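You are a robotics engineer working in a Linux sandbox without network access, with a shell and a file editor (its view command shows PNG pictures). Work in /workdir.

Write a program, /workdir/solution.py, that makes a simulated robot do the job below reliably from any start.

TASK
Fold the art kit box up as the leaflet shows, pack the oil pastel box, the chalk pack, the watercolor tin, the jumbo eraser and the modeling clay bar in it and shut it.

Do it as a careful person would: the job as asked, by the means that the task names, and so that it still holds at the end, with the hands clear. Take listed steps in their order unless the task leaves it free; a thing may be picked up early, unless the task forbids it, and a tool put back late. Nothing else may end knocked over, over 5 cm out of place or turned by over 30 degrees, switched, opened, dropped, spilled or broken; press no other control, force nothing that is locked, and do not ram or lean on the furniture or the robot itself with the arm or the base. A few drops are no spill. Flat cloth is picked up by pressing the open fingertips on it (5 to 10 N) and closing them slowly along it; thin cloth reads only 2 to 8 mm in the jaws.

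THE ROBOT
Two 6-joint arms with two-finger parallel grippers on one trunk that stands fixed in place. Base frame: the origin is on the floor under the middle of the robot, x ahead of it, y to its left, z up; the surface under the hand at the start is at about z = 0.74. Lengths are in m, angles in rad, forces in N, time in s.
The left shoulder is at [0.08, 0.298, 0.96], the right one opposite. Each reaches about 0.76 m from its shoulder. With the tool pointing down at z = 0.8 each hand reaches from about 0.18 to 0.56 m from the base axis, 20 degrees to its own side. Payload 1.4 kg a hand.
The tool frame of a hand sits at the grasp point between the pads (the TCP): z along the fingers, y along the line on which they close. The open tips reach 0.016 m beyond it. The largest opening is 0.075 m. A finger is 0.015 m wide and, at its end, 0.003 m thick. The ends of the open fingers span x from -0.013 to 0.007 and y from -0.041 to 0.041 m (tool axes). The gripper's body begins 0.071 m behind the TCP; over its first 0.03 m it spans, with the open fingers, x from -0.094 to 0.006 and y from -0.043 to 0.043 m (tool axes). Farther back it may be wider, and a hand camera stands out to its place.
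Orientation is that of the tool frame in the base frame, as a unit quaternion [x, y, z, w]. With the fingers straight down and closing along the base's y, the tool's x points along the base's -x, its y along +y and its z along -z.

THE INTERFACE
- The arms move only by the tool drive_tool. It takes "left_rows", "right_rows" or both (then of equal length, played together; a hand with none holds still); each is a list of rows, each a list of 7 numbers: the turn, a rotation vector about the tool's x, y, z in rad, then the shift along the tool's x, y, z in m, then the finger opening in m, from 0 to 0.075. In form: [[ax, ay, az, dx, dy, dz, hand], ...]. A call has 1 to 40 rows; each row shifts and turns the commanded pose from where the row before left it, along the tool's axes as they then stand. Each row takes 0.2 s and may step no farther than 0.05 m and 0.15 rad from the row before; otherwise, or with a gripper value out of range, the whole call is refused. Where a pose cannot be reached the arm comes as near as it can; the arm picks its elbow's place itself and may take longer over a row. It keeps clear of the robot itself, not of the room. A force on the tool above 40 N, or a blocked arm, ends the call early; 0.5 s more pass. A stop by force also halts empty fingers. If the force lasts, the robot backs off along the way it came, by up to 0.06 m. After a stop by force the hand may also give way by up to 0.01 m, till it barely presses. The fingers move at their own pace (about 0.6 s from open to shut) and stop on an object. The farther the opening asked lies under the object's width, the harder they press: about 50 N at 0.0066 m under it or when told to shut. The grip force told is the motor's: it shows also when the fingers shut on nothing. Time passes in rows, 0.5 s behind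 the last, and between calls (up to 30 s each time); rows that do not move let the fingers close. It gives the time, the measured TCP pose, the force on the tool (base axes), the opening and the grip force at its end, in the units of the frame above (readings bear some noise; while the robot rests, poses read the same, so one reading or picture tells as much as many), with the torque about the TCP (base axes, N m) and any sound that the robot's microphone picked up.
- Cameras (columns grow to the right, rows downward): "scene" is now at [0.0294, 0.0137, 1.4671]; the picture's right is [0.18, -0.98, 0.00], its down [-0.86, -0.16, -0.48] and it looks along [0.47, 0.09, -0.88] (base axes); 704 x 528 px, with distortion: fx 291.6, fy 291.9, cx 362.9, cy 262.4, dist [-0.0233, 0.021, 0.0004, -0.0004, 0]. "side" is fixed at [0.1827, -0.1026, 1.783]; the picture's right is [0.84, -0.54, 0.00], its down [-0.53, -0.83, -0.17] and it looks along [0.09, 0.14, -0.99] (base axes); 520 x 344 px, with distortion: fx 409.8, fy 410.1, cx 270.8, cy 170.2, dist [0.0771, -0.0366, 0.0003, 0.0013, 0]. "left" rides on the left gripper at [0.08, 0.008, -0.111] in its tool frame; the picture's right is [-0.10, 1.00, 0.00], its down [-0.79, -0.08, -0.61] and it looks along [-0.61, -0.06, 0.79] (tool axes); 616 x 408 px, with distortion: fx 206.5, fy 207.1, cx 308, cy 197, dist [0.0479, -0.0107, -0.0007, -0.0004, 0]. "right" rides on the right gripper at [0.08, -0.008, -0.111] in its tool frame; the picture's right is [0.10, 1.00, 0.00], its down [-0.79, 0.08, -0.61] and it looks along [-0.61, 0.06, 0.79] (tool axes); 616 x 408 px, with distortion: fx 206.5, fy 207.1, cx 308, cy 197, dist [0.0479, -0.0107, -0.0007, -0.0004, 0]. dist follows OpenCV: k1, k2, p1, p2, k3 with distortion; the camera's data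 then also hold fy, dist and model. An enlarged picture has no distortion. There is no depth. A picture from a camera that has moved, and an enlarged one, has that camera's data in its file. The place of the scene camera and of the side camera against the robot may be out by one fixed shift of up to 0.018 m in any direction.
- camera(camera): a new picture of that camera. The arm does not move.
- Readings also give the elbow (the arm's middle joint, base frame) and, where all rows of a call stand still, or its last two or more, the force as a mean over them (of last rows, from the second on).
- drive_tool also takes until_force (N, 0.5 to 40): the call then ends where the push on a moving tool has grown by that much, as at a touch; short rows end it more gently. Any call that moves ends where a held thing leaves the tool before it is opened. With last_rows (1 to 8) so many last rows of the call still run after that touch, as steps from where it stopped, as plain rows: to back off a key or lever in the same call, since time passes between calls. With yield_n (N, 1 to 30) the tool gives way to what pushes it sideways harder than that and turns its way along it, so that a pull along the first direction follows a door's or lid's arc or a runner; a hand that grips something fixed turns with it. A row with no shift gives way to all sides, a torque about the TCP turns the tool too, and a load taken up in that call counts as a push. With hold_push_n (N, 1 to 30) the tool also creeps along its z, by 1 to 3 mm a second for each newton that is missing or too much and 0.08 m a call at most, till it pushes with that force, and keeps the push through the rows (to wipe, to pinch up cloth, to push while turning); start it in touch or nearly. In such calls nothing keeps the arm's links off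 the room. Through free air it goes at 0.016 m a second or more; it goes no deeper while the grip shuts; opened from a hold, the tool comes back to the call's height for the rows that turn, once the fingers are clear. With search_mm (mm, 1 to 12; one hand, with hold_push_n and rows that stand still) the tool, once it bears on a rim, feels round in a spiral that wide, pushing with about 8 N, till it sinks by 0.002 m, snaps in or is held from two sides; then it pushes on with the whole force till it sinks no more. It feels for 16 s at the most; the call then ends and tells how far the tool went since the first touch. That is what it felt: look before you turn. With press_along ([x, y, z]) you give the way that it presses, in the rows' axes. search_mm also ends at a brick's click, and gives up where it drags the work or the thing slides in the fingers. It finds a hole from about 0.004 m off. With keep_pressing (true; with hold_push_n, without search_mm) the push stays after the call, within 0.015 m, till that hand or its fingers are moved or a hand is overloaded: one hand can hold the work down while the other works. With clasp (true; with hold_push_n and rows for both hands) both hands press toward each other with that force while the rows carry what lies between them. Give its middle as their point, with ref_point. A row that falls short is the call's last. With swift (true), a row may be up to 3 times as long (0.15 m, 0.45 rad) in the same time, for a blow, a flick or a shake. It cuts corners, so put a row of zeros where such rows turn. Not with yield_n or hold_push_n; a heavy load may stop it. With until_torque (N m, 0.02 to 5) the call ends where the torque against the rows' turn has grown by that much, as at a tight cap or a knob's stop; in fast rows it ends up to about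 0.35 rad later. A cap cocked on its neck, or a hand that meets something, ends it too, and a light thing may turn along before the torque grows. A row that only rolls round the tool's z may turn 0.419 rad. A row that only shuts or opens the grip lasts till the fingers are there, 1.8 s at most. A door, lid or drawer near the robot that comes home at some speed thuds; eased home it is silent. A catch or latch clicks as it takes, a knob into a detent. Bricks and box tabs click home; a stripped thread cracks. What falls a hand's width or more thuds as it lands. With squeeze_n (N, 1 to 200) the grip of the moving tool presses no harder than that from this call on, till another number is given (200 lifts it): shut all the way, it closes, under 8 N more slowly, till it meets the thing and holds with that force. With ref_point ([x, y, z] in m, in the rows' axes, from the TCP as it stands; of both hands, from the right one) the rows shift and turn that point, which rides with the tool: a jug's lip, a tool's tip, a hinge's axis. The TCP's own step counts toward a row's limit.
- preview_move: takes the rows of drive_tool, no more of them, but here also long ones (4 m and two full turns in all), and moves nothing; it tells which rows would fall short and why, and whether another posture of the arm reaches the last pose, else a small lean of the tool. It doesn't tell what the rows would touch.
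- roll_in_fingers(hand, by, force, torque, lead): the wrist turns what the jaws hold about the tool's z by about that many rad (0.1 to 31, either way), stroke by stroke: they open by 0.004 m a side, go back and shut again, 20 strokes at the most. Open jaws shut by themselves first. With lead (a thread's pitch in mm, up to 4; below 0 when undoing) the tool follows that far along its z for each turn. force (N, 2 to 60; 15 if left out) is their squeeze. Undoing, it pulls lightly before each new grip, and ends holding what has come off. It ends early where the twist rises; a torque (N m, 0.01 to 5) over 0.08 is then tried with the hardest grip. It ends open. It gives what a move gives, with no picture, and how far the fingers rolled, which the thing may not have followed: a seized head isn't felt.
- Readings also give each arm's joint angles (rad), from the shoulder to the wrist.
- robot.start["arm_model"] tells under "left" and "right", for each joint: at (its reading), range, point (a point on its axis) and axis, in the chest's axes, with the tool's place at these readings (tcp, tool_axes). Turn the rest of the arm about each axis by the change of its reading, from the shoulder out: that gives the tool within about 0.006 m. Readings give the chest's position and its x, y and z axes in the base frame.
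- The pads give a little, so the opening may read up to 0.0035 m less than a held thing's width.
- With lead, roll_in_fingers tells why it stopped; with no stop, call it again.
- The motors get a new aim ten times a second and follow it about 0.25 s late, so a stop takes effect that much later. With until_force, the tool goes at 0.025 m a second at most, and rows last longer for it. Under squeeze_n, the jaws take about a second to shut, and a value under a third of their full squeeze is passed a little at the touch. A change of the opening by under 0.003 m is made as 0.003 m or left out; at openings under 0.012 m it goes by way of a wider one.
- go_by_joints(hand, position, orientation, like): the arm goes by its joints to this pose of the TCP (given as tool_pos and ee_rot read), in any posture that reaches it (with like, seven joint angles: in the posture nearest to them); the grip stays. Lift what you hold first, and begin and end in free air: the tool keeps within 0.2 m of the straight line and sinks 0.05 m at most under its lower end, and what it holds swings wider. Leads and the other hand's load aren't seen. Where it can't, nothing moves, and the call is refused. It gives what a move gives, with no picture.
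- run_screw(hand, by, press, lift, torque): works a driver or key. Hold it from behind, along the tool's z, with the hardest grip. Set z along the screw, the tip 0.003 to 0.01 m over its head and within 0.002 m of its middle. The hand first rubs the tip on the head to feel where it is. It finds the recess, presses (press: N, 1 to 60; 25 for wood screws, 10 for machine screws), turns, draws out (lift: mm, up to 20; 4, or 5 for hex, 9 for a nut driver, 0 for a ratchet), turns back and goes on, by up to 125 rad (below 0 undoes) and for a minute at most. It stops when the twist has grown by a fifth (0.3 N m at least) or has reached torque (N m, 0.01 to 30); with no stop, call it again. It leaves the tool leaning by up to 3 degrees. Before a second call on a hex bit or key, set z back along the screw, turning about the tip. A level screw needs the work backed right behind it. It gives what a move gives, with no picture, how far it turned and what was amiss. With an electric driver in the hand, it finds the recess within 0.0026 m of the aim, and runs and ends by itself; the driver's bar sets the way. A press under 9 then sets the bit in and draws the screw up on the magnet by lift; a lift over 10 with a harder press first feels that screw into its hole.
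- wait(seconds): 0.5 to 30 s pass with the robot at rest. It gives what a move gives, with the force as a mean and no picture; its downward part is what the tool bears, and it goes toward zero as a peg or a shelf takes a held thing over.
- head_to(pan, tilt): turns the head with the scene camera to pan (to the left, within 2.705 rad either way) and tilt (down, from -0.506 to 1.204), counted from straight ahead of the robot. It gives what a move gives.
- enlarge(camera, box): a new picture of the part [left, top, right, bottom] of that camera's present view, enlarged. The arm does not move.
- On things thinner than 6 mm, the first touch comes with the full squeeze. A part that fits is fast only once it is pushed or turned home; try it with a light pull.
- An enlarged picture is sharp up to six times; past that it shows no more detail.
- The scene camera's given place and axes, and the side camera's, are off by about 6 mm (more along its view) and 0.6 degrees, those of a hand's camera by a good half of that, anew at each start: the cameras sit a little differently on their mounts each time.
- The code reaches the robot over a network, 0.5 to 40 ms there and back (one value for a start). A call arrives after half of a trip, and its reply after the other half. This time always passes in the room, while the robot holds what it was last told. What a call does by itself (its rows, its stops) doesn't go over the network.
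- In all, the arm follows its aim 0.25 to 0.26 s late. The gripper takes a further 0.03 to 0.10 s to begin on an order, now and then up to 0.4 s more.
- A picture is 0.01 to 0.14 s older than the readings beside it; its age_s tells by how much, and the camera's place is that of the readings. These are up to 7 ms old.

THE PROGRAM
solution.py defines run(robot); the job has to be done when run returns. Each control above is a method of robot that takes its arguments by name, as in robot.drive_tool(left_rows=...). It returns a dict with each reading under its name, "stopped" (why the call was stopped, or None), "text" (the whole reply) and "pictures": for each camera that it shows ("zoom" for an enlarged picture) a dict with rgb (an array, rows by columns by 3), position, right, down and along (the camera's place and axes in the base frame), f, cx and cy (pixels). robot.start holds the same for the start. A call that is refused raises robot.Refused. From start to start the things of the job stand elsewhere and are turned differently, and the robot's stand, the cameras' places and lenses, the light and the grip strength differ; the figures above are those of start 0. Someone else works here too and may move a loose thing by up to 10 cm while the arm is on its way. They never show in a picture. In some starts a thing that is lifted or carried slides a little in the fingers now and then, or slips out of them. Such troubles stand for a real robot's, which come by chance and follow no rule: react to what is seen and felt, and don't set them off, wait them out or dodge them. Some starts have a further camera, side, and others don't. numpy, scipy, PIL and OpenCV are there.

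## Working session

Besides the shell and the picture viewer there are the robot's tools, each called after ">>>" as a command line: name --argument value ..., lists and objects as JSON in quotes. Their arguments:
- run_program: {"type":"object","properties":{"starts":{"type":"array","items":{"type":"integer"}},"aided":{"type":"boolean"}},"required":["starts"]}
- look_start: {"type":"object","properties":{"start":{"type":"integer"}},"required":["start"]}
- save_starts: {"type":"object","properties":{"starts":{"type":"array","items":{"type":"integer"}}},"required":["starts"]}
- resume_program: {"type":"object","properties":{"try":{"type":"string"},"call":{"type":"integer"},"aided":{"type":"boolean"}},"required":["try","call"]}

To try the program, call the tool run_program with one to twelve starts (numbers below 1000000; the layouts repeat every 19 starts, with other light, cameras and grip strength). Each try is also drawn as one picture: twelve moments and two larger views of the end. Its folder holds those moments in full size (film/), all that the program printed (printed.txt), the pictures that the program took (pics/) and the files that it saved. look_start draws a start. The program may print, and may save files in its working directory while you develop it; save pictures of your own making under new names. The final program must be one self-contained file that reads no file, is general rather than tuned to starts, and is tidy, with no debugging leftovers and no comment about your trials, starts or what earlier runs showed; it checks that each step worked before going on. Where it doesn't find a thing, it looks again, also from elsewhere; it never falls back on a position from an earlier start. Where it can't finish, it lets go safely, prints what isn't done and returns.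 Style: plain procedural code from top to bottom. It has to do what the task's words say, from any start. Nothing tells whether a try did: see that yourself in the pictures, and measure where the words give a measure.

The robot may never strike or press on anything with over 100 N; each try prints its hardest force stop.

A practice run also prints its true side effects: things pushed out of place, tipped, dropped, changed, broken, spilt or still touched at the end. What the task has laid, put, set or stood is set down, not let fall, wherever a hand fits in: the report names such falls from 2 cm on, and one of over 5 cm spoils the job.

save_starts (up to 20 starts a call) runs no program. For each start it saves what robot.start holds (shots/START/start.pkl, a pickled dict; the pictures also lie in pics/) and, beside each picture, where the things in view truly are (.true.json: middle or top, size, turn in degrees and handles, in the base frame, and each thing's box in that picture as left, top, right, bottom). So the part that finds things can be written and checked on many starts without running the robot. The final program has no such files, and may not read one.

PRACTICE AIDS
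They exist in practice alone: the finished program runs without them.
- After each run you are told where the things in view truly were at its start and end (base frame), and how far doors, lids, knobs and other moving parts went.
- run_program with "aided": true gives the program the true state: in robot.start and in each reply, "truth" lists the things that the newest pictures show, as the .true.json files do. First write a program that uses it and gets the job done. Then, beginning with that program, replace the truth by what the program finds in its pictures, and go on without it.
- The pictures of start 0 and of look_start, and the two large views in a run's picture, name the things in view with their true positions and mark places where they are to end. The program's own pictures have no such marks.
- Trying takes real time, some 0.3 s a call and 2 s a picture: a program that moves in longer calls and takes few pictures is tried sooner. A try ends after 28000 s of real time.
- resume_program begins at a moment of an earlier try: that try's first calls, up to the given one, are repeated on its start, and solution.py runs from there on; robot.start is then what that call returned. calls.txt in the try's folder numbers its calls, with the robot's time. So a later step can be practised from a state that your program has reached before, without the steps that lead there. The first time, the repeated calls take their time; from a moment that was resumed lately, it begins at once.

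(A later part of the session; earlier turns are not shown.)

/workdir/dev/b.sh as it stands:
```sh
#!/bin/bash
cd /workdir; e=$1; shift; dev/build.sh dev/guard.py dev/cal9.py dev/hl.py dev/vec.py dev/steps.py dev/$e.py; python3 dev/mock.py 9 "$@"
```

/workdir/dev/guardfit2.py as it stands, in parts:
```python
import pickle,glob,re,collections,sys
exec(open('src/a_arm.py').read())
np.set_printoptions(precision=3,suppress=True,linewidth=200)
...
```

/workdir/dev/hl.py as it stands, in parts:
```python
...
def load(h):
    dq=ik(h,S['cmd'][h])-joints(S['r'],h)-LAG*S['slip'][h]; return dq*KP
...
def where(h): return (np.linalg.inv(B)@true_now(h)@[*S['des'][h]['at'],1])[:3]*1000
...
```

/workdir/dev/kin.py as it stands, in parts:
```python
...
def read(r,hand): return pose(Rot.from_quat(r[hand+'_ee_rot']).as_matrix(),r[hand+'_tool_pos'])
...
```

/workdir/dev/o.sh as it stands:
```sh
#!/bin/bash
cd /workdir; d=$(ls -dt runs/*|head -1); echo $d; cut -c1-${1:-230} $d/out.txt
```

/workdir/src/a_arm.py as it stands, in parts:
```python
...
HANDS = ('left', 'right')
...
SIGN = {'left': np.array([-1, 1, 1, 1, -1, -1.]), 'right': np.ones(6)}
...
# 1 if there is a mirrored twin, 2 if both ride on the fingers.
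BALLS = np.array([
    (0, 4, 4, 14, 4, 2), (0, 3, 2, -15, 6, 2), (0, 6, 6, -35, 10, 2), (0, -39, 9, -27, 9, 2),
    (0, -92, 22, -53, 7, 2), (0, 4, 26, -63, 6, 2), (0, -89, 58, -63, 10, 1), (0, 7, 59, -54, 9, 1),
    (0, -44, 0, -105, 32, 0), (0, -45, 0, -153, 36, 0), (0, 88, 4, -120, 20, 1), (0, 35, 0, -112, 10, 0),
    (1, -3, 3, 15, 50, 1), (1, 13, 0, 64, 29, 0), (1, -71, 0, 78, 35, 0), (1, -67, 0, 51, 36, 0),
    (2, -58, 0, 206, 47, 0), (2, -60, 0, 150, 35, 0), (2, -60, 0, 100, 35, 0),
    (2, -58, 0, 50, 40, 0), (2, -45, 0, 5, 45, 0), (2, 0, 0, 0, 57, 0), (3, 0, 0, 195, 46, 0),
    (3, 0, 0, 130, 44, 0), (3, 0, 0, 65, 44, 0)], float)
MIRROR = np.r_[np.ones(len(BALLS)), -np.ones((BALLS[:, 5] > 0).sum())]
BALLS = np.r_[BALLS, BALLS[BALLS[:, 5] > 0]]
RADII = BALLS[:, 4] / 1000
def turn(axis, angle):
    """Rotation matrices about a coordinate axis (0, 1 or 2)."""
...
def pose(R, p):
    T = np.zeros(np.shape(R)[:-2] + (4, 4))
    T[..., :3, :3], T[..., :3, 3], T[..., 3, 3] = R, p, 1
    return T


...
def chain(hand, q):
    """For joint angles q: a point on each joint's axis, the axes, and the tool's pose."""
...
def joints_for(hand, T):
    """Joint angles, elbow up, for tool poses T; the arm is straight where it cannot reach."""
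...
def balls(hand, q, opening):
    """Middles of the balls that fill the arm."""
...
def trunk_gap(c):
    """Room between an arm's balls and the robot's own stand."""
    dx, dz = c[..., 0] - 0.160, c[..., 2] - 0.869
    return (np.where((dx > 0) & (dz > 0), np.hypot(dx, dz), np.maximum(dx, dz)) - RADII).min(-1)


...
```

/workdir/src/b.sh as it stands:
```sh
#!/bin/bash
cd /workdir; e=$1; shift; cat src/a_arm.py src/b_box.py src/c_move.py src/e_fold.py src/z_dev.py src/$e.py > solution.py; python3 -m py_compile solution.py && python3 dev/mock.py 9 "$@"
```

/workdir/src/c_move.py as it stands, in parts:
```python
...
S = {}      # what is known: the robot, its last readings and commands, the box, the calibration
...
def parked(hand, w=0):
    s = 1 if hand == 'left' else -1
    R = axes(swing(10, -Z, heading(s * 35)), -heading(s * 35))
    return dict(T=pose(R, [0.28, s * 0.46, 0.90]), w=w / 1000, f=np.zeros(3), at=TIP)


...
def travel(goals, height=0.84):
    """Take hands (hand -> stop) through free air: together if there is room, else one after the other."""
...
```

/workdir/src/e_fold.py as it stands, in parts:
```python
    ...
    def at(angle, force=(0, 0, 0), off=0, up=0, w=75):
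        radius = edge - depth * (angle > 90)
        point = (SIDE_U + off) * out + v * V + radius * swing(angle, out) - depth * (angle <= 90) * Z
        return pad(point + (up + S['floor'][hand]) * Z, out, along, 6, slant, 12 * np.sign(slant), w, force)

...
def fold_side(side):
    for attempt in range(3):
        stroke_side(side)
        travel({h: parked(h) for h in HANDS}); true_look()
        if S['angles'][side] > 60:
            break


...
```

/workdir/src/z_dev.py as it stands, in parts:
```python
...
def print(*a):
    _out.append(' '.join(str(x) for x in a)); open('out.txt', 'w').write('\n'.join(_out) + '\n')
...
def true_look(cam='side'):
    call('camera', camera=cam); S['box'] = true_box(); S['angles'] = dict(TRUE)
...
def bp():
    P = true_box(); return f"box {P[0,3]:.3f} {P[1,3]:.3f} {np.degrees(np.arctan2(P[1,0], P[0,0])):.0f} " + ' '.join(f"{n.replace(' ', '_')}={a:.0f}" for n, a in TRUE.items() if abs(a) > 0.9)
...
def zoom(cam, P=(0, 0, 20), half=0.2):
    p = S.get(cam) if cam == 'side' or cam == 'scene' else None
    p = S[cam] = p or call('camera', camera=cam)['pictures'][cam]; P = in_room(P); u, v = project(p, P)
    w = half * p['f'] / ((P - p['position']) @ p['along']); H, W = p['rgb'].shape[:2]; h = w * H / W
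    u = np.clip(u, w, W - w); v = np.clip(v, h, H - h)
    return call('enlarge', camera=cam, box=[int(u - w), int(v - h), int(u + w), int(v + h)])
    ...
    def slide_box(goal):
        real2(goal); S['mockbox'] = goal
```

```bash
cd /workdir; cat > dev/guardfit3.py <<'E'
__name__='x'
exec(open('/workdir/dev/guardfit2.py').read())
from scipy.optimize import minimize
sys.path.insert(0,'dev'); import kin
# add the older data
rows=[(dict(left=Q['left'][i],right=Q['right'][i]),dict(left=W['left'][i],right=W['right'][i]),hit[i]) for i in range(len(hit))]
for TL,Ts,w,t in pickle.load(open('runs/015_start9/prev.pkl','rb')):
    m=re.search(r"\(row (\d+): the arm would meet the other arm; short by ([\d.]+) m",t)
    if m and int(m[1])>1 and t.startswith('right'):
        i=int(m[1])-1; T=Ts[i].copy(); d=Ts[1][:3,3]-Ts[0][:3,3]; T[:3,3]-=d/0.007*float(m[2]); rows.append((dict(left=joints_for('left',TL),right=joints_for('right',T)),dict(left=w[0],right=w[1]),True))
Q={h:np.array([x[0][h] for x in rows]) for h in HANDS}; W={h:np.array([x[1][h] for x in rows]) for h in HANDS}; hit=np.array([x[2] for x in rows]); print(hit.sum(),len(hit))
n0=(MIRROR>0).sum(); P0=np.r_[BALLS[:n0],[(1,-85,12,80,22,1),(1,-50,15,95,22,1),(1,30,10,74,20,1),(1,-40,20,20,30,1),(0,-40,55,-62,10,1),(0,-44,0,-80,28,0),(2,-20,25,0,40,1),(2,-60,20,215,35,1),(0,62,0,-117,12,0)]]
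def links(h,q):
    points,_,T=chain(h,q); R1,pitch=turn(2,SIGN[h][0]*q[...,0]),np.cumsum(q[...,1:4],-1)
    return np.stack([T]+[pose(R1@turn(1,pitch[...,k-1]),points[...,k,:]) for k in (3,2,1)],-3)
idx=np.r_[np.arange(len(P0)),np.flatnonzero(P0[:,5]>0)]; mir=np.r_[np.ones(len(P0)),-np.ones(len(idx)-len(P0))]
F={h:links(h,Q[h])[:,P0[idx,0].astype(int)] for h in HANDS}; N=len(hit)
def gaps(P):
    c={}
    for h in HANDS:
        a=np.broadcast_to(P[idx,:3],(N,len(idx),3)).copy(); a[...,1]=(a[...,1]+(P0[idx,5]==2)*W[h][:,None]*500)*mir
        c[h]=np.einsum('nkij,nkj->nki',F[h][...,:3,:3],a)+F[h][...,:3,3]*1000
    d=np.sqrt(np.maximum((c['left']**2).sum(2)[:,:,None]+(c['right']**2).sum(2)[:,None]-2*c['left']@c['right'].transpose(0,2,1),1e-6)); r=P[idx,3]
    return d-r[:,None]-r+8,d,c
def f(p,k):
    P=p.reshape(-1,4).copy(); P[P0[:,5]==0,1]=0; G,d,c=gaps(P); m=G.min((1,2)); E=np.exp(-(G-m[:,None,None])/k); s=E.sum((1,2)); g=m; Wt=E/s[:,None,None]
    wgt=np.where(g>0,2.5*hit,1.0); L=(wgt*2*25*(np.sqrt(1+g*g/25)-1)).sum(); dg=wgt*2*g/np.sqrt(1+g*g/25); Wt=Wt*dg[:,None,None]
    A=Wt/d; gl=A.sum(2)[...,None]*c['left']-A@c['right']; gr=A.sum(1)[...,None]*c['right']-A.transpose(0,2,1)@c['left']
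    gp=np.einsum('nkij,nki->kj',F['left'][...,:3,:3],gl)+np.einsum('nkij,nki->kj',F['right'][...,:3,:3],gr); gp[:,1]*=mir
    out=np.zeros_like(P); np.add.at(out,idx,np.c_[gp,-Wt.sum((0,2))-Wt.sum((0,1))]); out[P0[:,5]==0,1]=0
    e=P-P0[:,1:5]; lam=np.where(np.arange(len(P0))<3,20,0.6)[:,None]
    return L+(lam*e*e).sum(),(out+2*lam*e).ravel()
p=P0[:,1:5].ravel().copy(); m=0*p; v=0*p
for it in range(500):
    L,g=f(p,1.5 if it<300 else 0.5); m=0.9*m+0.1*g; v=0.99*v+0.01*g*g; p-=(0.6 if it<350 else 0.15)*m/np.sqrt(v/(1-0.99**(it+1))+1e-6); p[3::4]=np.maximum(p[3::4],3)
P=p.reshape(-1,4); P[P0[:,5]==0,1]=0; G=gaps(P)[0]; g=G.min((1,2)); print(L,np.percentile(g[hit],[0,2,10,50,90,98,100]),np.percentile(g[~hit],[0,2,10,50]))
use=np.bincount(idx[np.array(np.unravel_index(G.reshape(N,-1).argmin(1),G.shape[1:]))[:,hit].ravel()],minlength=len(P0))
for a,b,u in zip(P0,P,use): print((int(a[0]),*[int(round(x)) for x in b],int(a[5])),u,end='; ')
E
time python3 dev/guardfit3.py
```

```text
615 2112
12145.18417856795 [-13.811  -8.133  -5.068  -1.087   2.78    6.628  20.466] [-12.259  -2.363   2.739  15.354]
(0, 4, 4, 14, 5, 2) 3; (0, 3, 2, -15, 6, 2) 3; (0, 6, 6, -35, 9, 2) 7; (0, -33, -1, -32, 11, 2) 14; (0, -99, 7, -65, 6, 2) 38; (0, 11, 19, -59, 3, 2) 5; (0, -91, 44, -70, 7, 1) 63; (0, 0, 46, -67, 4, 1) 18; (0, -39, 0, -103, 16, 0) 8; (0, -46, 0, -159, 36, 0) 45; (0, 99, 3, -124, 9, 1) 105; (0, 34, 0, -118, 11, 0) 5; (1, -2, 1, 14, 52, 1) 158; (1, 12, 0, 64, 28, 0) 1; (1, -74, 0, 85, 30, 0) 146; (1, -68, 0, 53, 36, 0) 189; (2, -55, 0, 207, 43, 0) 5; (2, -60, 0, 150, 35, 0) 0; (2, -60, 0, 100, 35, 0) 0; (2, -58, 0, 50, 40, 0) 0; (2, -45, 0, 5, 45, 0) 0; (2, -2, 0, 6, 65, 0) 4; (3, 0, 0, 195, 46, 0) 0; (3, 0, 0, 130, 44, 0) 0; (3, 0, 0, 65, 44, 0) 0; (1, -84, 19, 79, 18, 1) 260; (1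, -40, 17, 99, 18, 1) 60; (1, 26, 8, 74, 15, 1) 2; (1, -39, 14, 23, 22, 1) 10; (0, -45, 51, -70, 10, 1) 28; (0, -49, 0, -87, 16, 0) 12; (2, -20, 25, 0, 40, 1) 0; (2, -68, 18, 228, 35, 1) 24; (0, 54, 0, -112, 15, 0) 17; 
real	1m20.650s
user	1m8.522s
sys	0m12.298s
```

```bash
cd /workdir/src; python3 - <<'E'
s=open('a_arm.py').read()
a=s.index('BALLS = np.array(['); b=s.index('MIRROR =')
s=s[:a]+'''BALLS = np.array([
    (0, 4, 4, 14, 5, 2), (0, 3, 2, -15, 6, 2), (0, 6, 6, -35, 9, 2), (0, -33, -1, -32, 11, 2),
    (0, -99, 7, -65, 6, 2), (0, 8, 19, -59, 5, 2), (0, -91, 44, -70, 7, 1), (0, -45, 51, -70, 10, 1),
    (0, 0, 46, -67, 5, 1), (0, -44, 0, -100, 26, 0), (0, -46, 0, -159, 36, 0), (0, 92, 0, -122, 17, 0),
    (0, 52, 0, -113, 15, 0), (1, -2, 0, 14, 53, 0), (1, 14, 0, 68, 29, 0), (1, -74, 0, 85, 30, 0),
    (1, -68, 0, 53, 36, 0), (1, -84, 19, 79, 18, 1), (1, -40, 17, 99, 18, 1), (1, -39, 14, 23, 22, 1),
    (2, -68, 18, 228, 35, 1), (2, -58, 0, 180, 40, 0), (2, -60, 0, 120, 37, 0), (2, -58, 0, 60, 40, 0),
    (2, -40, 0, 5, 48, 0), (2, -2, 0, 6, 66, 0), (3, 0, 0, 170, 48, 0), (3, 0, 0, 90, 48, 0)], float)
'''+s[b:]
open('a_arm.py','w').write(s)
E
cd ..; python3 dev/guardfit2.py | head -4; python3 - <<'E'
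import pickle,re,sys
sys.path.insert(0,'dev')
exec(open('src/a_arm.py').read())
g=[]
for T,w,t in pickle.load(open('runs/013_start9/prev.pkl','rb')):
    m=re.search(r"\(row (\d+): the arm would meet the robot's body; short by ([\d.]+) m",t)
    if not m or int(m[1])<2: continue
    T=T.copy(); T[0,3]-=0.006*(int(m[1])-1)-float(m[2]); g.append(trunk_gap(balls('right',joints_for('right',T),w)))
print(len(g),np.percentile(g,[0,5,25,50,75,95,100])*1000)
E
```

```text
937 438 [-16.73  -10.922  -6.61   -1.713   2.337   5.061  20.618] [-19.171  -8.088  -0.664  13.388]
0.021 [  1. -84.  19.  79.  18.] [  0. -99.   7. -65.   6.]
0.014 [ 2. -2.  0.  6. 66.] [ 1. -2.  0. 14. 53.]
0.013 [   0.  -46.    0. -159.   36.] [  1. -84.  19.  79.  18.]
150 [-2.40097893e+01 -1.17509877e+01  4.49340959e-02  5.10828418e+00
  1.19406612e+01  2.30116126e+01  4.52862030e+01]
```

```bash
cd /workdir; python3 - <<'E'
import pickle,re,sys
from scipy.optimize import least_squares
exec(open('src/a_arm.py').read())
np.set_printoptions(precision=3,suppress=True,linewidth=200)
C=[];TT=[]
for T,w,t in pickle.load(open('runs/013_start9/prev.pkl','rb')):
    m=re.search(r"\(row (\d+): the arm would meet the robot's body; short by ([\d.]+) m",t)
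    if not m or int(m[1])<2: continue
    T=T.copy(); T[0,3]-=0.006*(int(m[1])-1)-float(m[2]); C.append(balls('right',joints_for('right',T),w)); TT.append((T,w))
C=np.array(C)
def G(p):
    dx,dz=C[...,0]-p[0],C[...,2]-p[1]; return np.where((dx>0)&(dz>0),np.hypot(dx,dz),np.maximum(dx,dz))-RADII-p[2]
s=least_squares(lambda p:G(p).min(1),[0.15,0.86,0.015],loss='soft_l1',f_scale=0.005); g=G(s.x); print(s.x,np.percentile(g.min(1),[0,5,25,50,75,95,100])*1000)
for k in np.argsort(-g.min(1))[:8]: print(g[k].min().round(3),BALLS[g[k].argmin()],TT[k][0][:3,3],TT[k][0][:3,0],TT[k][0][:3,2],TT[k][1])
E
```

```text
[ 0.182  0.879 -0.015] [-21.52  -12.842  -6.268  -0.046   6.034  15.816  38.307]
0.038 [  0.   6.   6. -35.   9.   2.] [ 0.218 -0.275  0.83 ] [-0.996  0.001  0.09 ] [-0.088  0.197 -0.976] 0.075
0.031 [  0.   0.  46. -67.   5.   1.] [ 0.214 -0.009  0.828] [ 0.13  -0.982 -0.135] [-0.155  0.115 -0.981] 0
0.029 [  0.   6.   6. -35.   9.   2.] [ 0.211 -0.272  0.82 ] [-0.992 -0.065  0.107] [-0.1   -0.107 -0.989] 0.075
0.027 [  0.   0.  46. -67.   5.   1.] [ 0.238 -0.284  0.829] [-0.821  0.547  0.166] [ 0.211  0.56  -0.801] 0
0.023 [  0.   0.  46. -67.   5.   1.] [ 0.207 -0.087  0.812] [-0.497 -0.853 -0.156] [-0.267  0.321 -0.909] 0
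0.022 [  0.   0.  46. -67.   5.   1.] [ 0.24  -0.302  0.824] [-0.79   0.612 -0.039] [ 0.334  0.376 -0.865] 0
0.017 [  0.   0.  46. -67.   5.   1.] [ 0.207 -0.122  0.809] [-0.479  0.876 -0.061] [-0.215 -0.185 -0.959] 0
0.016 [  0.   8.  19. -59.   5.   2.] [ 0.224 -0.277  0.82 ] [-0.908  0.376  0.185] [ 0.094  0.612 -0.785] 0.075
```

```bash
cd /workdir/src; sed -i 's/dx, dz = c\[..., 0\] - 0.160, c\[..., 2\] - 0.869/dx, dz = c[..., 0] - 0.165, c[..., 2] - 0.872/' a_arm.py; cat > x2.py <<'E'
def main():
    TRUE['far'] = 71; S['angles'] = dict(TRUE)
    slide_box(pose(turn(2, np.radians(-18)), [0.425, -0.15, 0.74]))
    travel({h: parked(h) for h in HANDS}); true_look(); print(bp())
    fold_side('near')
    zoom('side')
E
./b.sh x2 runs/037_start9 24
```

```text
plan slide (np.float64(0.0), 'right', array([ 0. ,  0. , -0.5])) [[-0.5, 0.87, -0.0], [0.0, -0.0, -1.0]]
plan near 1.05 left [-136 28 2] [[0.21, 0.97, -0.14], [0.07, -0.16, -0.98]] [-30.   0.   3.] [[-0.91, -0.41, 0.09], [-0.32, 0.56, -0.77]] 0.022
plan near 1.09 left [-135 -7 2] [[0.21, 0.97, -0.14], [0.07, -0.16, -0.98]] [ 20. -30.   3.] [[-0.08, 0.97, 0.25], [-0.35, 0.2, -0.91]] 0.036
mock ok 27 calls 67 s
```

>>> resume_program --try "runs/037_start9" --call 43 --aided true

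```text
start 9: the program ran to its end; ended at 187 s after 61 calls; force stops 0; side effects: none; picture: runs/041_start9/film.png
truly, at the start (base frame, m): art kit box middle [0.394, -0.123, 0.741], turned 172.0 degrees; oil pastel box middle [0.494, 0.243, 0.754], turned -76.0 degrees; art kit box inside top [0.394, -0.125, 0.743], turned 172.0 degrees; chalk pack middle [0.416, 0.239, 0.755], turned -80.0 degrees; watercolor tin middle [0.347, 0.213, 0.753], turned -76.0 degrees; jumbo eraser middle [0.281, 0.212, 0.754], turned -80.0 degrees; modeling clay bar middle [0.227, 0.188, 0.755], turned -76.0 degrees; art kit box right side middle [0.257, -0.105, 0.741], turned to 0.0 degrees (shut 90.0, open 0.0); art kit box right front ear middle [0.273, 0.012, 0.741], turned to -0.0 degrees (shut 90.0, open 0.0); art kit box front wall middle [0.41, -0.006, 0.741], turned to -0.0 degrees (shut 90.0, open 0.0); art kit box wall top middle [0.414, 0.024, 0.741], turned to -0.0 degrees (shut 90.0, open 0.0); supplies mat middle [0.366, 0.223, 0.742], turned -78.0 degrees; art kit box right back ear middle [0.242, -0.221, 0.741], turned to 0.0 degrees (shut 90.0, open 0.0); art kit box inner wall middle [0.418, 0.053, 0.741], turned to -0.0 degrees (shut 90.0, open 0.0); art kit box back wall middle [0.378, -0.24, 0.741], turned to -0.0 degrees (shut 90.0, open 0.0); art kit box left front ear middle [0.546, -0.025, 0.741], turned to -0.0 degrees (shut 90.0, open 0.0)
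truly, at the end (base frame, m): art kit box middle [0.436, -0.143, 0.742], turned 162.0 degrees; oil pastel box middle [0.494, 0.243, 0.754], turned -76.0 degrees; art kit box inside top [0.436, -0.145, 0.743], turned 162.0 degrees; chalk pack middle [0.416, 0.239, 0.755], turned -80.0 degrees; watercolor tin middle [0.347, 0.213, 0.753], turned -76.0 degrees; jumbo eraser middle [0.281, 0.212, 0.754], turned -80.0 degrees; modeling clay bar middle [0.227, 0.188, 0.755], turned -76.0 degrees; art kit box lid flap middle [0.33, -0.466, 0.742], turned to 0.0 degrees (shut 90.0, open 0.0); art kit box lid middle [0.364, -0.363, 0.741], turned to 0.0 degrees (shut 90.0, open 0.0); art kit box right lid wing middle [0.242, -0.326, 0.742], turned to 0.0 degrees (shut 90.0, open 0.0); art kit box left lid wing middle [0.484, -0.406, 0.742], turned to 0.0 degrees (shut 90.0, open 0.0); art kit box back wall middle [0.399, -0.255, 0.742], turned to -0.0 degrees (shut 90.0, open 0.0); supplies mat middle [0.366, 0.223, 0.742], turned -78.0 degrees; art kit box right back ear middle [0.269, -0.211, 0.742], turned to 0.2 degrees (shut 90.0, open 0.0); art kit box left back ear middle [0.515, -0.293, 0.766], turned to -1.2 degrees (shut 90.0, open 0.0); art kit box right side middle [0.305, -0.1, 0.742], turned to 0.0 degrees (shut 90.0, open 0.0)
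truly, parts that move: art kit box right side turns from 90 (shut) to 0 (open) degrees: 0 at the start, 0 to 0.1 on the way, 0 at the end; art kit box right front ear turns from 90 (shut) to 0 (open) degrees: -0 at the start, -0 to -0 on the way, 0 at the end; art kit box front wall turns from 90 (shut) to 0 (open) degrees: -0 at the start, -0 to 0.3 on the way, 0.3 at the end; art kit box wall top turns from 90 (shut) to 0 (open) degrees: -0 at the start, -0 to -0 on the way, -0 at the end; art kit box right back ear turns from 90 (shut) to 0 (open) degrees: 0 at the start, 0 to 0.2 on the way, 0.2 at the end; art kit box inner wall turns from 90 (shut) to 0 (open) degrees: -0 at the start, -0 to -0 on the way, -0 at the end; art kit box back wall turns from 90 (shut) to 0 (open) degrees: -0 at the start, -0 to 0.1 on the way, -0 at the end; art kit box left front ear turns from 90 (shut) to 0 (open) degrees: -0 at the start, -1.3 to -0 on the way, -1.2 at the end
```

```bash
cd /workdir; dev/o.sh
```

```text
runs/041_start9
plan slide (np.float64(0.0), 'right', array([ 0. ,  0. , -0.5])) [[-0.5, 0.87, -0.0], [0.0, -0.0, -1.0]]
6 slid |r [29 -16 1] e[-5 7 2] F[0 -1 -8] w75 |box [23 -11 1] -11 0 far=70 far_back=-1 far_front=-1
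box 0.415 -0.138 -11 far=70 far_front=-1 far_back=-1
plan near 1.22 left [-136 28 2] [[0.21, 0.97, -0.14], [0.07, -0.16, -0.98]] [-30. -30.   3.] [[-0.79, -0.6, -0.08], [-0.26, 0.46, -0.85]] 0.023
13 push |l [-165 38 3] e[-1 3 4] F[11 -0 -3] w75 |r [-32 -31 3] e[-2 -1 4] F[-5 0 -18] w0 |box [-0 0 1] -11 0 
14 fold |l [-60 28 44] e[90 -7 9] F[0 0 3] w75 |r [-25 -31 3] e[5 -1 4] F[-5 1 -18] w0 |box [8 -1 1] -14 0 
15 off |l [-171 37 12] e[-0 2 -6] F[-0 -0 1] w75 |r [-34 -32 6] e[-4 -2 -3] F[1 -0 1] w0 |box [8 -1 2] -14 0 
plan near 1.25 left [-136 28 2] [[0.21, 0.97, -0.14], [0.07, -0.16, -0.98]] [-30.   0.   3.] [[-0.91, -0.41, 0.09], [-0.32, 0.56, -0.77]] 0.02
21 push |l [-166 38 2] e[-2 3 3] F[12 -1 -4] w75 |r [-29 -0 5] e[1 -0 5] F[-5 0 -18] w0 |box [-1 1 1] -14 0 
22 fold |l [-53 26 48] e[97 -9 13] F[-0 1 3] w75 |r [-24 -0 4] e[6 -0 5] F[-6 1 -19] w0 |box [7 -0 1] -16 0 
23 off |l [-171 39 13] e[-0 4 -5] F[-0 -0 2] w75 |r [-35 -2 6] e[-5 -2 -4] F[0 -1 1] w0 |box [6 1 1] -16 0 
plan near 1.06 left [-136 28 2] [[0.21, 0.97, -0.14], [0.07, -0.16, -0.98]] [-30.   0.   3.] [[-0.91, -0.41, 0.09], [-0.32, 0.56, -0.77]] 0.022
29 push |l [-166 39 2] e[-2 4 3] F[11 -0 -2] w75 |r [-33 -1 4] e[-3 -1 5] F[-5 0 -18] w0 |box [-0 1 1] -16 0 
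30 fold |l [-54 29 47] e[97 -6 12] F[-0 0 4] w75 |r [-26 0 4] e[4 0 5] F[-5 0 -18] w0 |box [8 0 1] -18 0 
31 off |l [-169 38 12] e[1 3 -6] F[-0 -0 1] w75 |r [-34 -1 6] e[-4 -1 -3] F[0 -0 -0] w0 |box [7 1 2] -18 0 
box 0.436 -0.143 -18 far=70 far_front=-1 far_back=-1
```

```bash
cd /workdir; ls; wc -l src/*
```

```text
__pycache__
dev
pics
runs
shots
solution.py
src
start0
  158 src/a_arm.py
    2 src/b.sh
   67 src/b_box.py
  255 src/c_move.py
  111 src/e_fold.py
    5 src/x1.py
    6 src/x2.py
   32 src/x3.py
   85 src/z_dev.py
  721 total
```

```bash
cd /workdir; cat src/a_arm.py src/b_box.py
```

```text
import numpy as np
from scipy.spatial import cKDTree
from scipy.spatial.distance import cdist
from scipy.spatial.transform import Rotation

# ---------------------------------------------------------------- the arms

HANDS = ('left', 'right')
OTHER = {'left': 'right', 'right': 'left'}
SIGN = {'left': np.array([-1, 1, 1, 1, -1, -1.]), 'right': np.ones(6)}
ROOT = {'left': np.array([0.06, 0.3, 0.96]), 'right': np.array([0.06, -0.3, 0.96])}
LOW = np.array([-2.583, -1.536, 0.035, -1.536, 0.035, -2.059])
HIGH = np.array([3.019, 2.059, 3.054, 1.536, 3.107, 2.059])
WRIST_TO_TCP = np.array([0.044, 0, 0.1663])
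STIFFNESS = np.array([80, 80, 80, 10, 10.5, 10])            # of the joints' drives, N m / rad
FLEX = np.radians([0.05, 0.05, 0.06, 0.4, 0.4, 0.4])        # give beyond the encoders, rad / N m
LAG = np.radians([0.32, 0.8, 0.55, 0.45, 0.45, 0.42])       # by which friction holds a joint back
TIP = np.array([0.001, 0, 0.016])                           # end of the shut fingers, tool axes
U, V, Z = np.eye(3)

# Balls that fill an arm: link (0 tool, 1 wrist, 2 forearm, 3 upper arm), middle and radius in mm, and
# 1 if there is a mirrored twin, 2 if both ride on the fingers.
BALLS = np.array([
    (0, 4, 4, 14, 5, 2), (0, 3, 2, -15, 6, 2), (0, 6, 6, -35, 9, 2), (0, -33, -1, -32, 11, 2),
    (0, -99, 7, -65, 6, 2), (0, 8, 19, -59, 5, 2), (0, -91, 44, -70, 7, 1), (0, -45, 51, -70, 10, 1),
    (0, 0, 46, -67, 5, 1), (0, -44, 0, -100, 26, 0), (0, -46, 0, -159, 36, 0), (0, 92, 0, -122, 17, 0),
    (0, 52, 0, -113, 15, 0), (1, -2, 0, 14, 53, 0), (1, 14, 0, 68, 29, 0), (1, -74, 0, 85, 30, 0),
    (1, -68, 0, 53, 36, 0), (1, -84, 19, 79, 18, 1), (1, -40, 17, 99, 18, 1), (1, -39, 14, 23, 22, 1),
    (2, -68, 18, 228, 35, 1), (2, -58, 0, 180, 40, 0), (2, -60, 0, 120, 37, 0), (2, -58, 0, 60, 40, 0),
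    (2, -40, 0, 5, 48, 0), (2, -2, 0, 6, 66, 0), (3, 0, 0, 170, 48, 0), (3, 0, 0, 90, 48, 0)], float)
MIRROR = np.r_[np.ones(len(BALLS)), -np.ones((BALLS[:, 5] > 0).sum())]
BALLS = np.r_[BALLS, BALLS[BALLS[:, 5] > 0]]
RADII = BALLS[:, 4] / 1000


def turn(axis, angle):
    """Rotation matrices about a coordinate axis (0, 1 or 2)."""
    c, s = np.cos(angle), np.sin(angle)
    i, j = (axis + 1) % 3, (axis + 2) % 3
    R = np.zeros(np.shape(angle) + (3, 3))
    R[..., axis, axis] = 1
    R[..., i, i] = R[..., j, j] = c
    R[..., i, j], R[..., j, i] = -s, s
    return R


def pose(R, p):
    T = np.zeros(np.shape(R)[:-2] + (4, 4))
    T[..., :3, :3], T[..., :3, 3], T[..., 3, 3] = R, p, 1
    return T


def carry(T, p):
    """Points p, given in the frame T, in the frame that T is given in."""
    return (T[..., :3, :3] @ np.asarray(p, float)[..., None])[..., 0] + T[..., :3, 3]


def unit(v):
    return np.asarray(v, float) / np.linalg.norm(v, axis=-1, keepdims=True)


def swing(degrees, start, toward=Z):
    """The direction `start`, turned by so many degrees toward another, square to it."""
    a = np.radians(degrees)
    return np.cos(a) * np.asarray(start, float) + np.sin(a) * np.asarray(toward, float)


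def heading(degrees):
    return swing(degrees, U, V)


def axes(z, x):
    """Tool axes with the fingers along z and x as near to the given one as can be."""
    z = unit(z)
    y = unit(np.cross(z, x))
    return np.stack([np.cross(y, z), y, np.broadcast_to(z, y.shape)], -1)


def chain(hand, q):
    """For joint angles q: a point on each joint's axis, the axes, and the tool's pose."""
    a = q * SIGN[hand]
    R1 = turn(2, a[..., 0])
    R2 = R1 @ turn(1, a[..., 1])
    R3 = R2 @ turn(1, a[..., 2])
    R4 = R3 @ turn(1, a[..., 3])
    R5 = R4 @ turn(0, SIGN[hand][4] * (q[..., 4] - np.pi / 2))
    R6 = R5 @ turn(2, a[..., 5])
    shoulder = ROOT[hand] + R1 @ [0.02, 0, 0]
    elbow = shoulder + R2 @ [0, 0, 0.264]
    bend = elbow + R3 @ [-0.06, 0, 0.245]
    wrist = bend + R4 @ [0, 0, 0.074]
    points = np.stack([ROOT[hand] + 0 * wrist, shoulder, elbow, bend, wrist, wrist], -2)
    lines = np.stack([R1[..., 2], R1[..., 1], R1[..., 1], R1[..., 1], R4[..., 0], R5[..., 2]], -2)
    return points, lines * SIGN[hand][:, None], pose(R6, wrist + R6 @ WRIST_TO_TCP)


def tool_at(hand, q):
    return chain(hand, q)[2]


def joints_for(hand, T):
    """Joint angles, elbow up, for tool poses T; the arm is straight where it cannot reach."""
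    R = T[..., :3, :3]
    w = T[..., :3, 3] - R @ WRIST_TO_TCP - ROOT[hand]
    yaw = np.arctan2(w[..., 1], w[..., 0])
    M = turn(2, -yaw) @ R
    pitch = np.arctan2(M[..., 0, 2], M[..., 2, 2]) % (2 * np.pi)
    r = np.hypot(w[..., 0], w[..., 1]) - 0.02 - 0.074 * np.sin(pitch)
    z = w[..., 2] - 0.074 * np.cos(pitch)
    upper, fore = 0.264, np.hypot(0.245, 0.06)
    b = np.arccos(np.clip((r * r + z * z - upper ** 2 - fore ** 2) / (2 * upper * fore), -1, 1))
    q2 = np.arctan2(r, z) - np.arctan2(fore * np.sin(b), upper + fore * np.cos(b))
    q3 = b + np.arctan2(0.06, 0.245)
    q = np.stack([yaw, q2, q3, pitch - q2 - q3, -np.arcsin(np.clip(M[..., 1, 2], -1, 1)),
                  np.arctan2(M[..., 1, 0], M[..., 1, 1])], -1)
    return q * SIGN[hand] + [0, 0, 0, 0, np.pi / 2, 0]


def margin(q):
    """How far (rad) the joints are from their limits and from a straight arm."""
    return np.minimum(np.minimum(q - LOW, HIGH - q).min(-1), (q[..., 2] - 0.39) / 2)


def weight_torques(hand, q):
    points, lines, T = chain(hand, q)
    middles = np.stack([(points[..., k, :] + points[..., k + 1, :]) / 2 for k in (1, 2, 3, 4)]
                       + [carry(T, [-0.044, 0, -0.09])], -2)
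    masses = np.array([1.24, 0.85, 0.46, 0.35, 0.65]) * (np.arange(6)[:, None] <= np.arange(1, 6))
    moments = np.cross(middles[..., None, :, :] - points[..., None, :], -9.81 * Z)
    return np.einsum('jk,...jki,...ji->...j', masses, moments, lines)


def push_torques(hand, q, at, force):
    points, lines, T = chain(hand, q)
    return (np.cross(lines, carry(T, at)[..., None, :] - points) * force[..., None, :]).sum(-1)


def balls(hand, q, opening):
    """Middles of the balls that fill the arm."""
    points, _, T = chain(hand, q)
    R1, pitch = turn(2, SIGN[hand][0] * q[..., 0]), np.cumsum(q[..., 1:4], -1)
    links = np.stack([T] + [pose(R1 @ turn(1, pitch[..., k - 1]), points[..., k, :]) for k in (3, 2, 1)], -3)
    c = np.broadcast_to(BALLS[:, 1:4] / 1000, q.shape[:-1] + (len(BALLS), 3)).copy()
    c[..., 1] = (c[..., 1] + (BALLS[:, 5] == 2) * np.asarray(opening)[..., None] / 2) * MIRROR
    return carry(links[..., BALLS[:, 0].astype(int), :, :], c)


def trunk_gap(c):
    """Room between an arm's balls and the robot's own stand."""
    dx, dz = c[..., 0] - 0.165, c[..., 2] - 0.872
    return (np.where((dx > 0) & (dz > 0), np.hypot(dx, dz), np.maximum(dx, dz)) - RADII).min(-1)


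def arm_gap(a, b):
    """Room between each arm posture in a and all of the other arm's postures in b."""
    d = cdist(a.reshape(-1, 3), b.reshape(-1, 3)) - np.tile(RADII, len(b))
    return (d.min(1).reshape(len(a), -1) - RADII).min(1) + 0.008


# ---------------------------------------------------------------- the box
# Box frame: origin under the middle of the floor, u along the front wall and away from the robot,
# v toward the front wall, z up. Lengths in this frame are in mm.

CARD = 3.0
SIDE_U, FRONT_V, EAR_V, WALL = 111.2, 91.6, 88.2, 53.1


def mirrored(half):
    return half + [(-u, v) for u, v in half[::-1]]


def blank():
    """Panels of the flat blank: name -> (parent, point on the crease, way out from it, outline)."""
    panels = {
        'floor': (None, (0, 0), U, mirrored([(111.2, -91.6), (111.2, 91.6)])),
        'front': ('floor', (0, 91.6), V, mirrored([(112, 91.6), (112, 144.7)])),
        'top': ('front', (0, 144.7), V, mirrored([(108.5, 144.7), (108.5, 151.1)])),
        'inner': ('top', (0, 151.1), V, mirrored([(108.3, 151.1), (105.5, 201.3), (78, 201.3), (76.5, 204.3),
                                                  (45.5, 204.3), (44, 201.3)])),
        'back': ('floor', (0, -91.6), -V, mirrored([(111, -144.8), (111, -91.6)])),
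        'lid': ('back', (0, -144.8), -V, mirrored([(107, -317.5), (107, -144.8)])),
        'flap': ('lid', (0, -317.5), -V, mirrored([(90.3, -361.7), (102, -317.5)]))}
    for side, s in (('far', 1), ('near', -1)):
        wall = [(111.2, -88.2), (163.8, -88.2), (163.8, 88.2), (111.2, 88.2)]
        wing = [(107, -310), (151.5, -293), (151.5, -200), (139, -177), (127, -161), (117, -154), (107, -151)]
        ear = [(114.5, 88.2), (162.3, 88.2), (162.3, 127), (152, 147.5), (114.5, 147.5)]
        panels[side] = ('floor', (s * 111.2, 0), s * U, [(s * u, v) for u, v in wall])
        panels[side + ' wing'] = ('lid', (s * 107, 0), s * U, [(s * u, v) for u, v in wing])
        for end, e in (('front', 1), ('back', -1)):
            panels[f'{side} {end}'] = (side, (0, e * 88.2), e * V, [(s * u, e * v) for u, v in ear])
    return panels


PANELS = blank()


def panel_frames(angles):
    """For crease angles in degrees: where each panel has gone from the flat blank, in the box frame."""
    frames = {}
    for name, (parent, point, out, _) in PANELS.items():
        R = Rotation.from_rotvec(np.radians(angles.get(name, 0)) * np.cross(out, Z)).as_matrix()
        hinge = np.array([*point, CARD / 2])
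        frames[name] = frames[parent] @ pose(R, hinge - R @ hinge) if parent else np.eye(4)
    return frames


def inside(outline, points):
    a = np.array(outline, float)
    b = np.roll(a, -1, 0)
    u, v = points[..., :1], points[..., 1:2]
    spans = (a[:, 1] > v) != (b[:, 1] > v)
    cut = a[:, 0] + (v - a[:, 1]) * (b[:, 0] - a[:, 0]) / (b[:, 1] - a[:, 1] + 1e-9)
    return (spans & (u < cut)).sum(-1) % 2 == 1


def panel_points(name, step=8):
    a = np.array(PANELS[name][3], float)
    grid = np.mgrid[a[:, 0].min() + 1:a[:, 0].max():step, a[:, 1].min() + 1:a[:, 1].max():step].reshape(2, -1).T
    rim = [np.linspace(p, q, int(np.linalg.norm(q - p) / step) + 2) for p, q in zip(a, np.roll(a, -1, 0))]
    flat = np.concatenate([grid[inside(a, grid)], *rim])
    return np.c_[flat, np.full(len(flat), CARD / 2)]


PANEL_POINTS = {name: panel_points(name) for name in PANELS}
```

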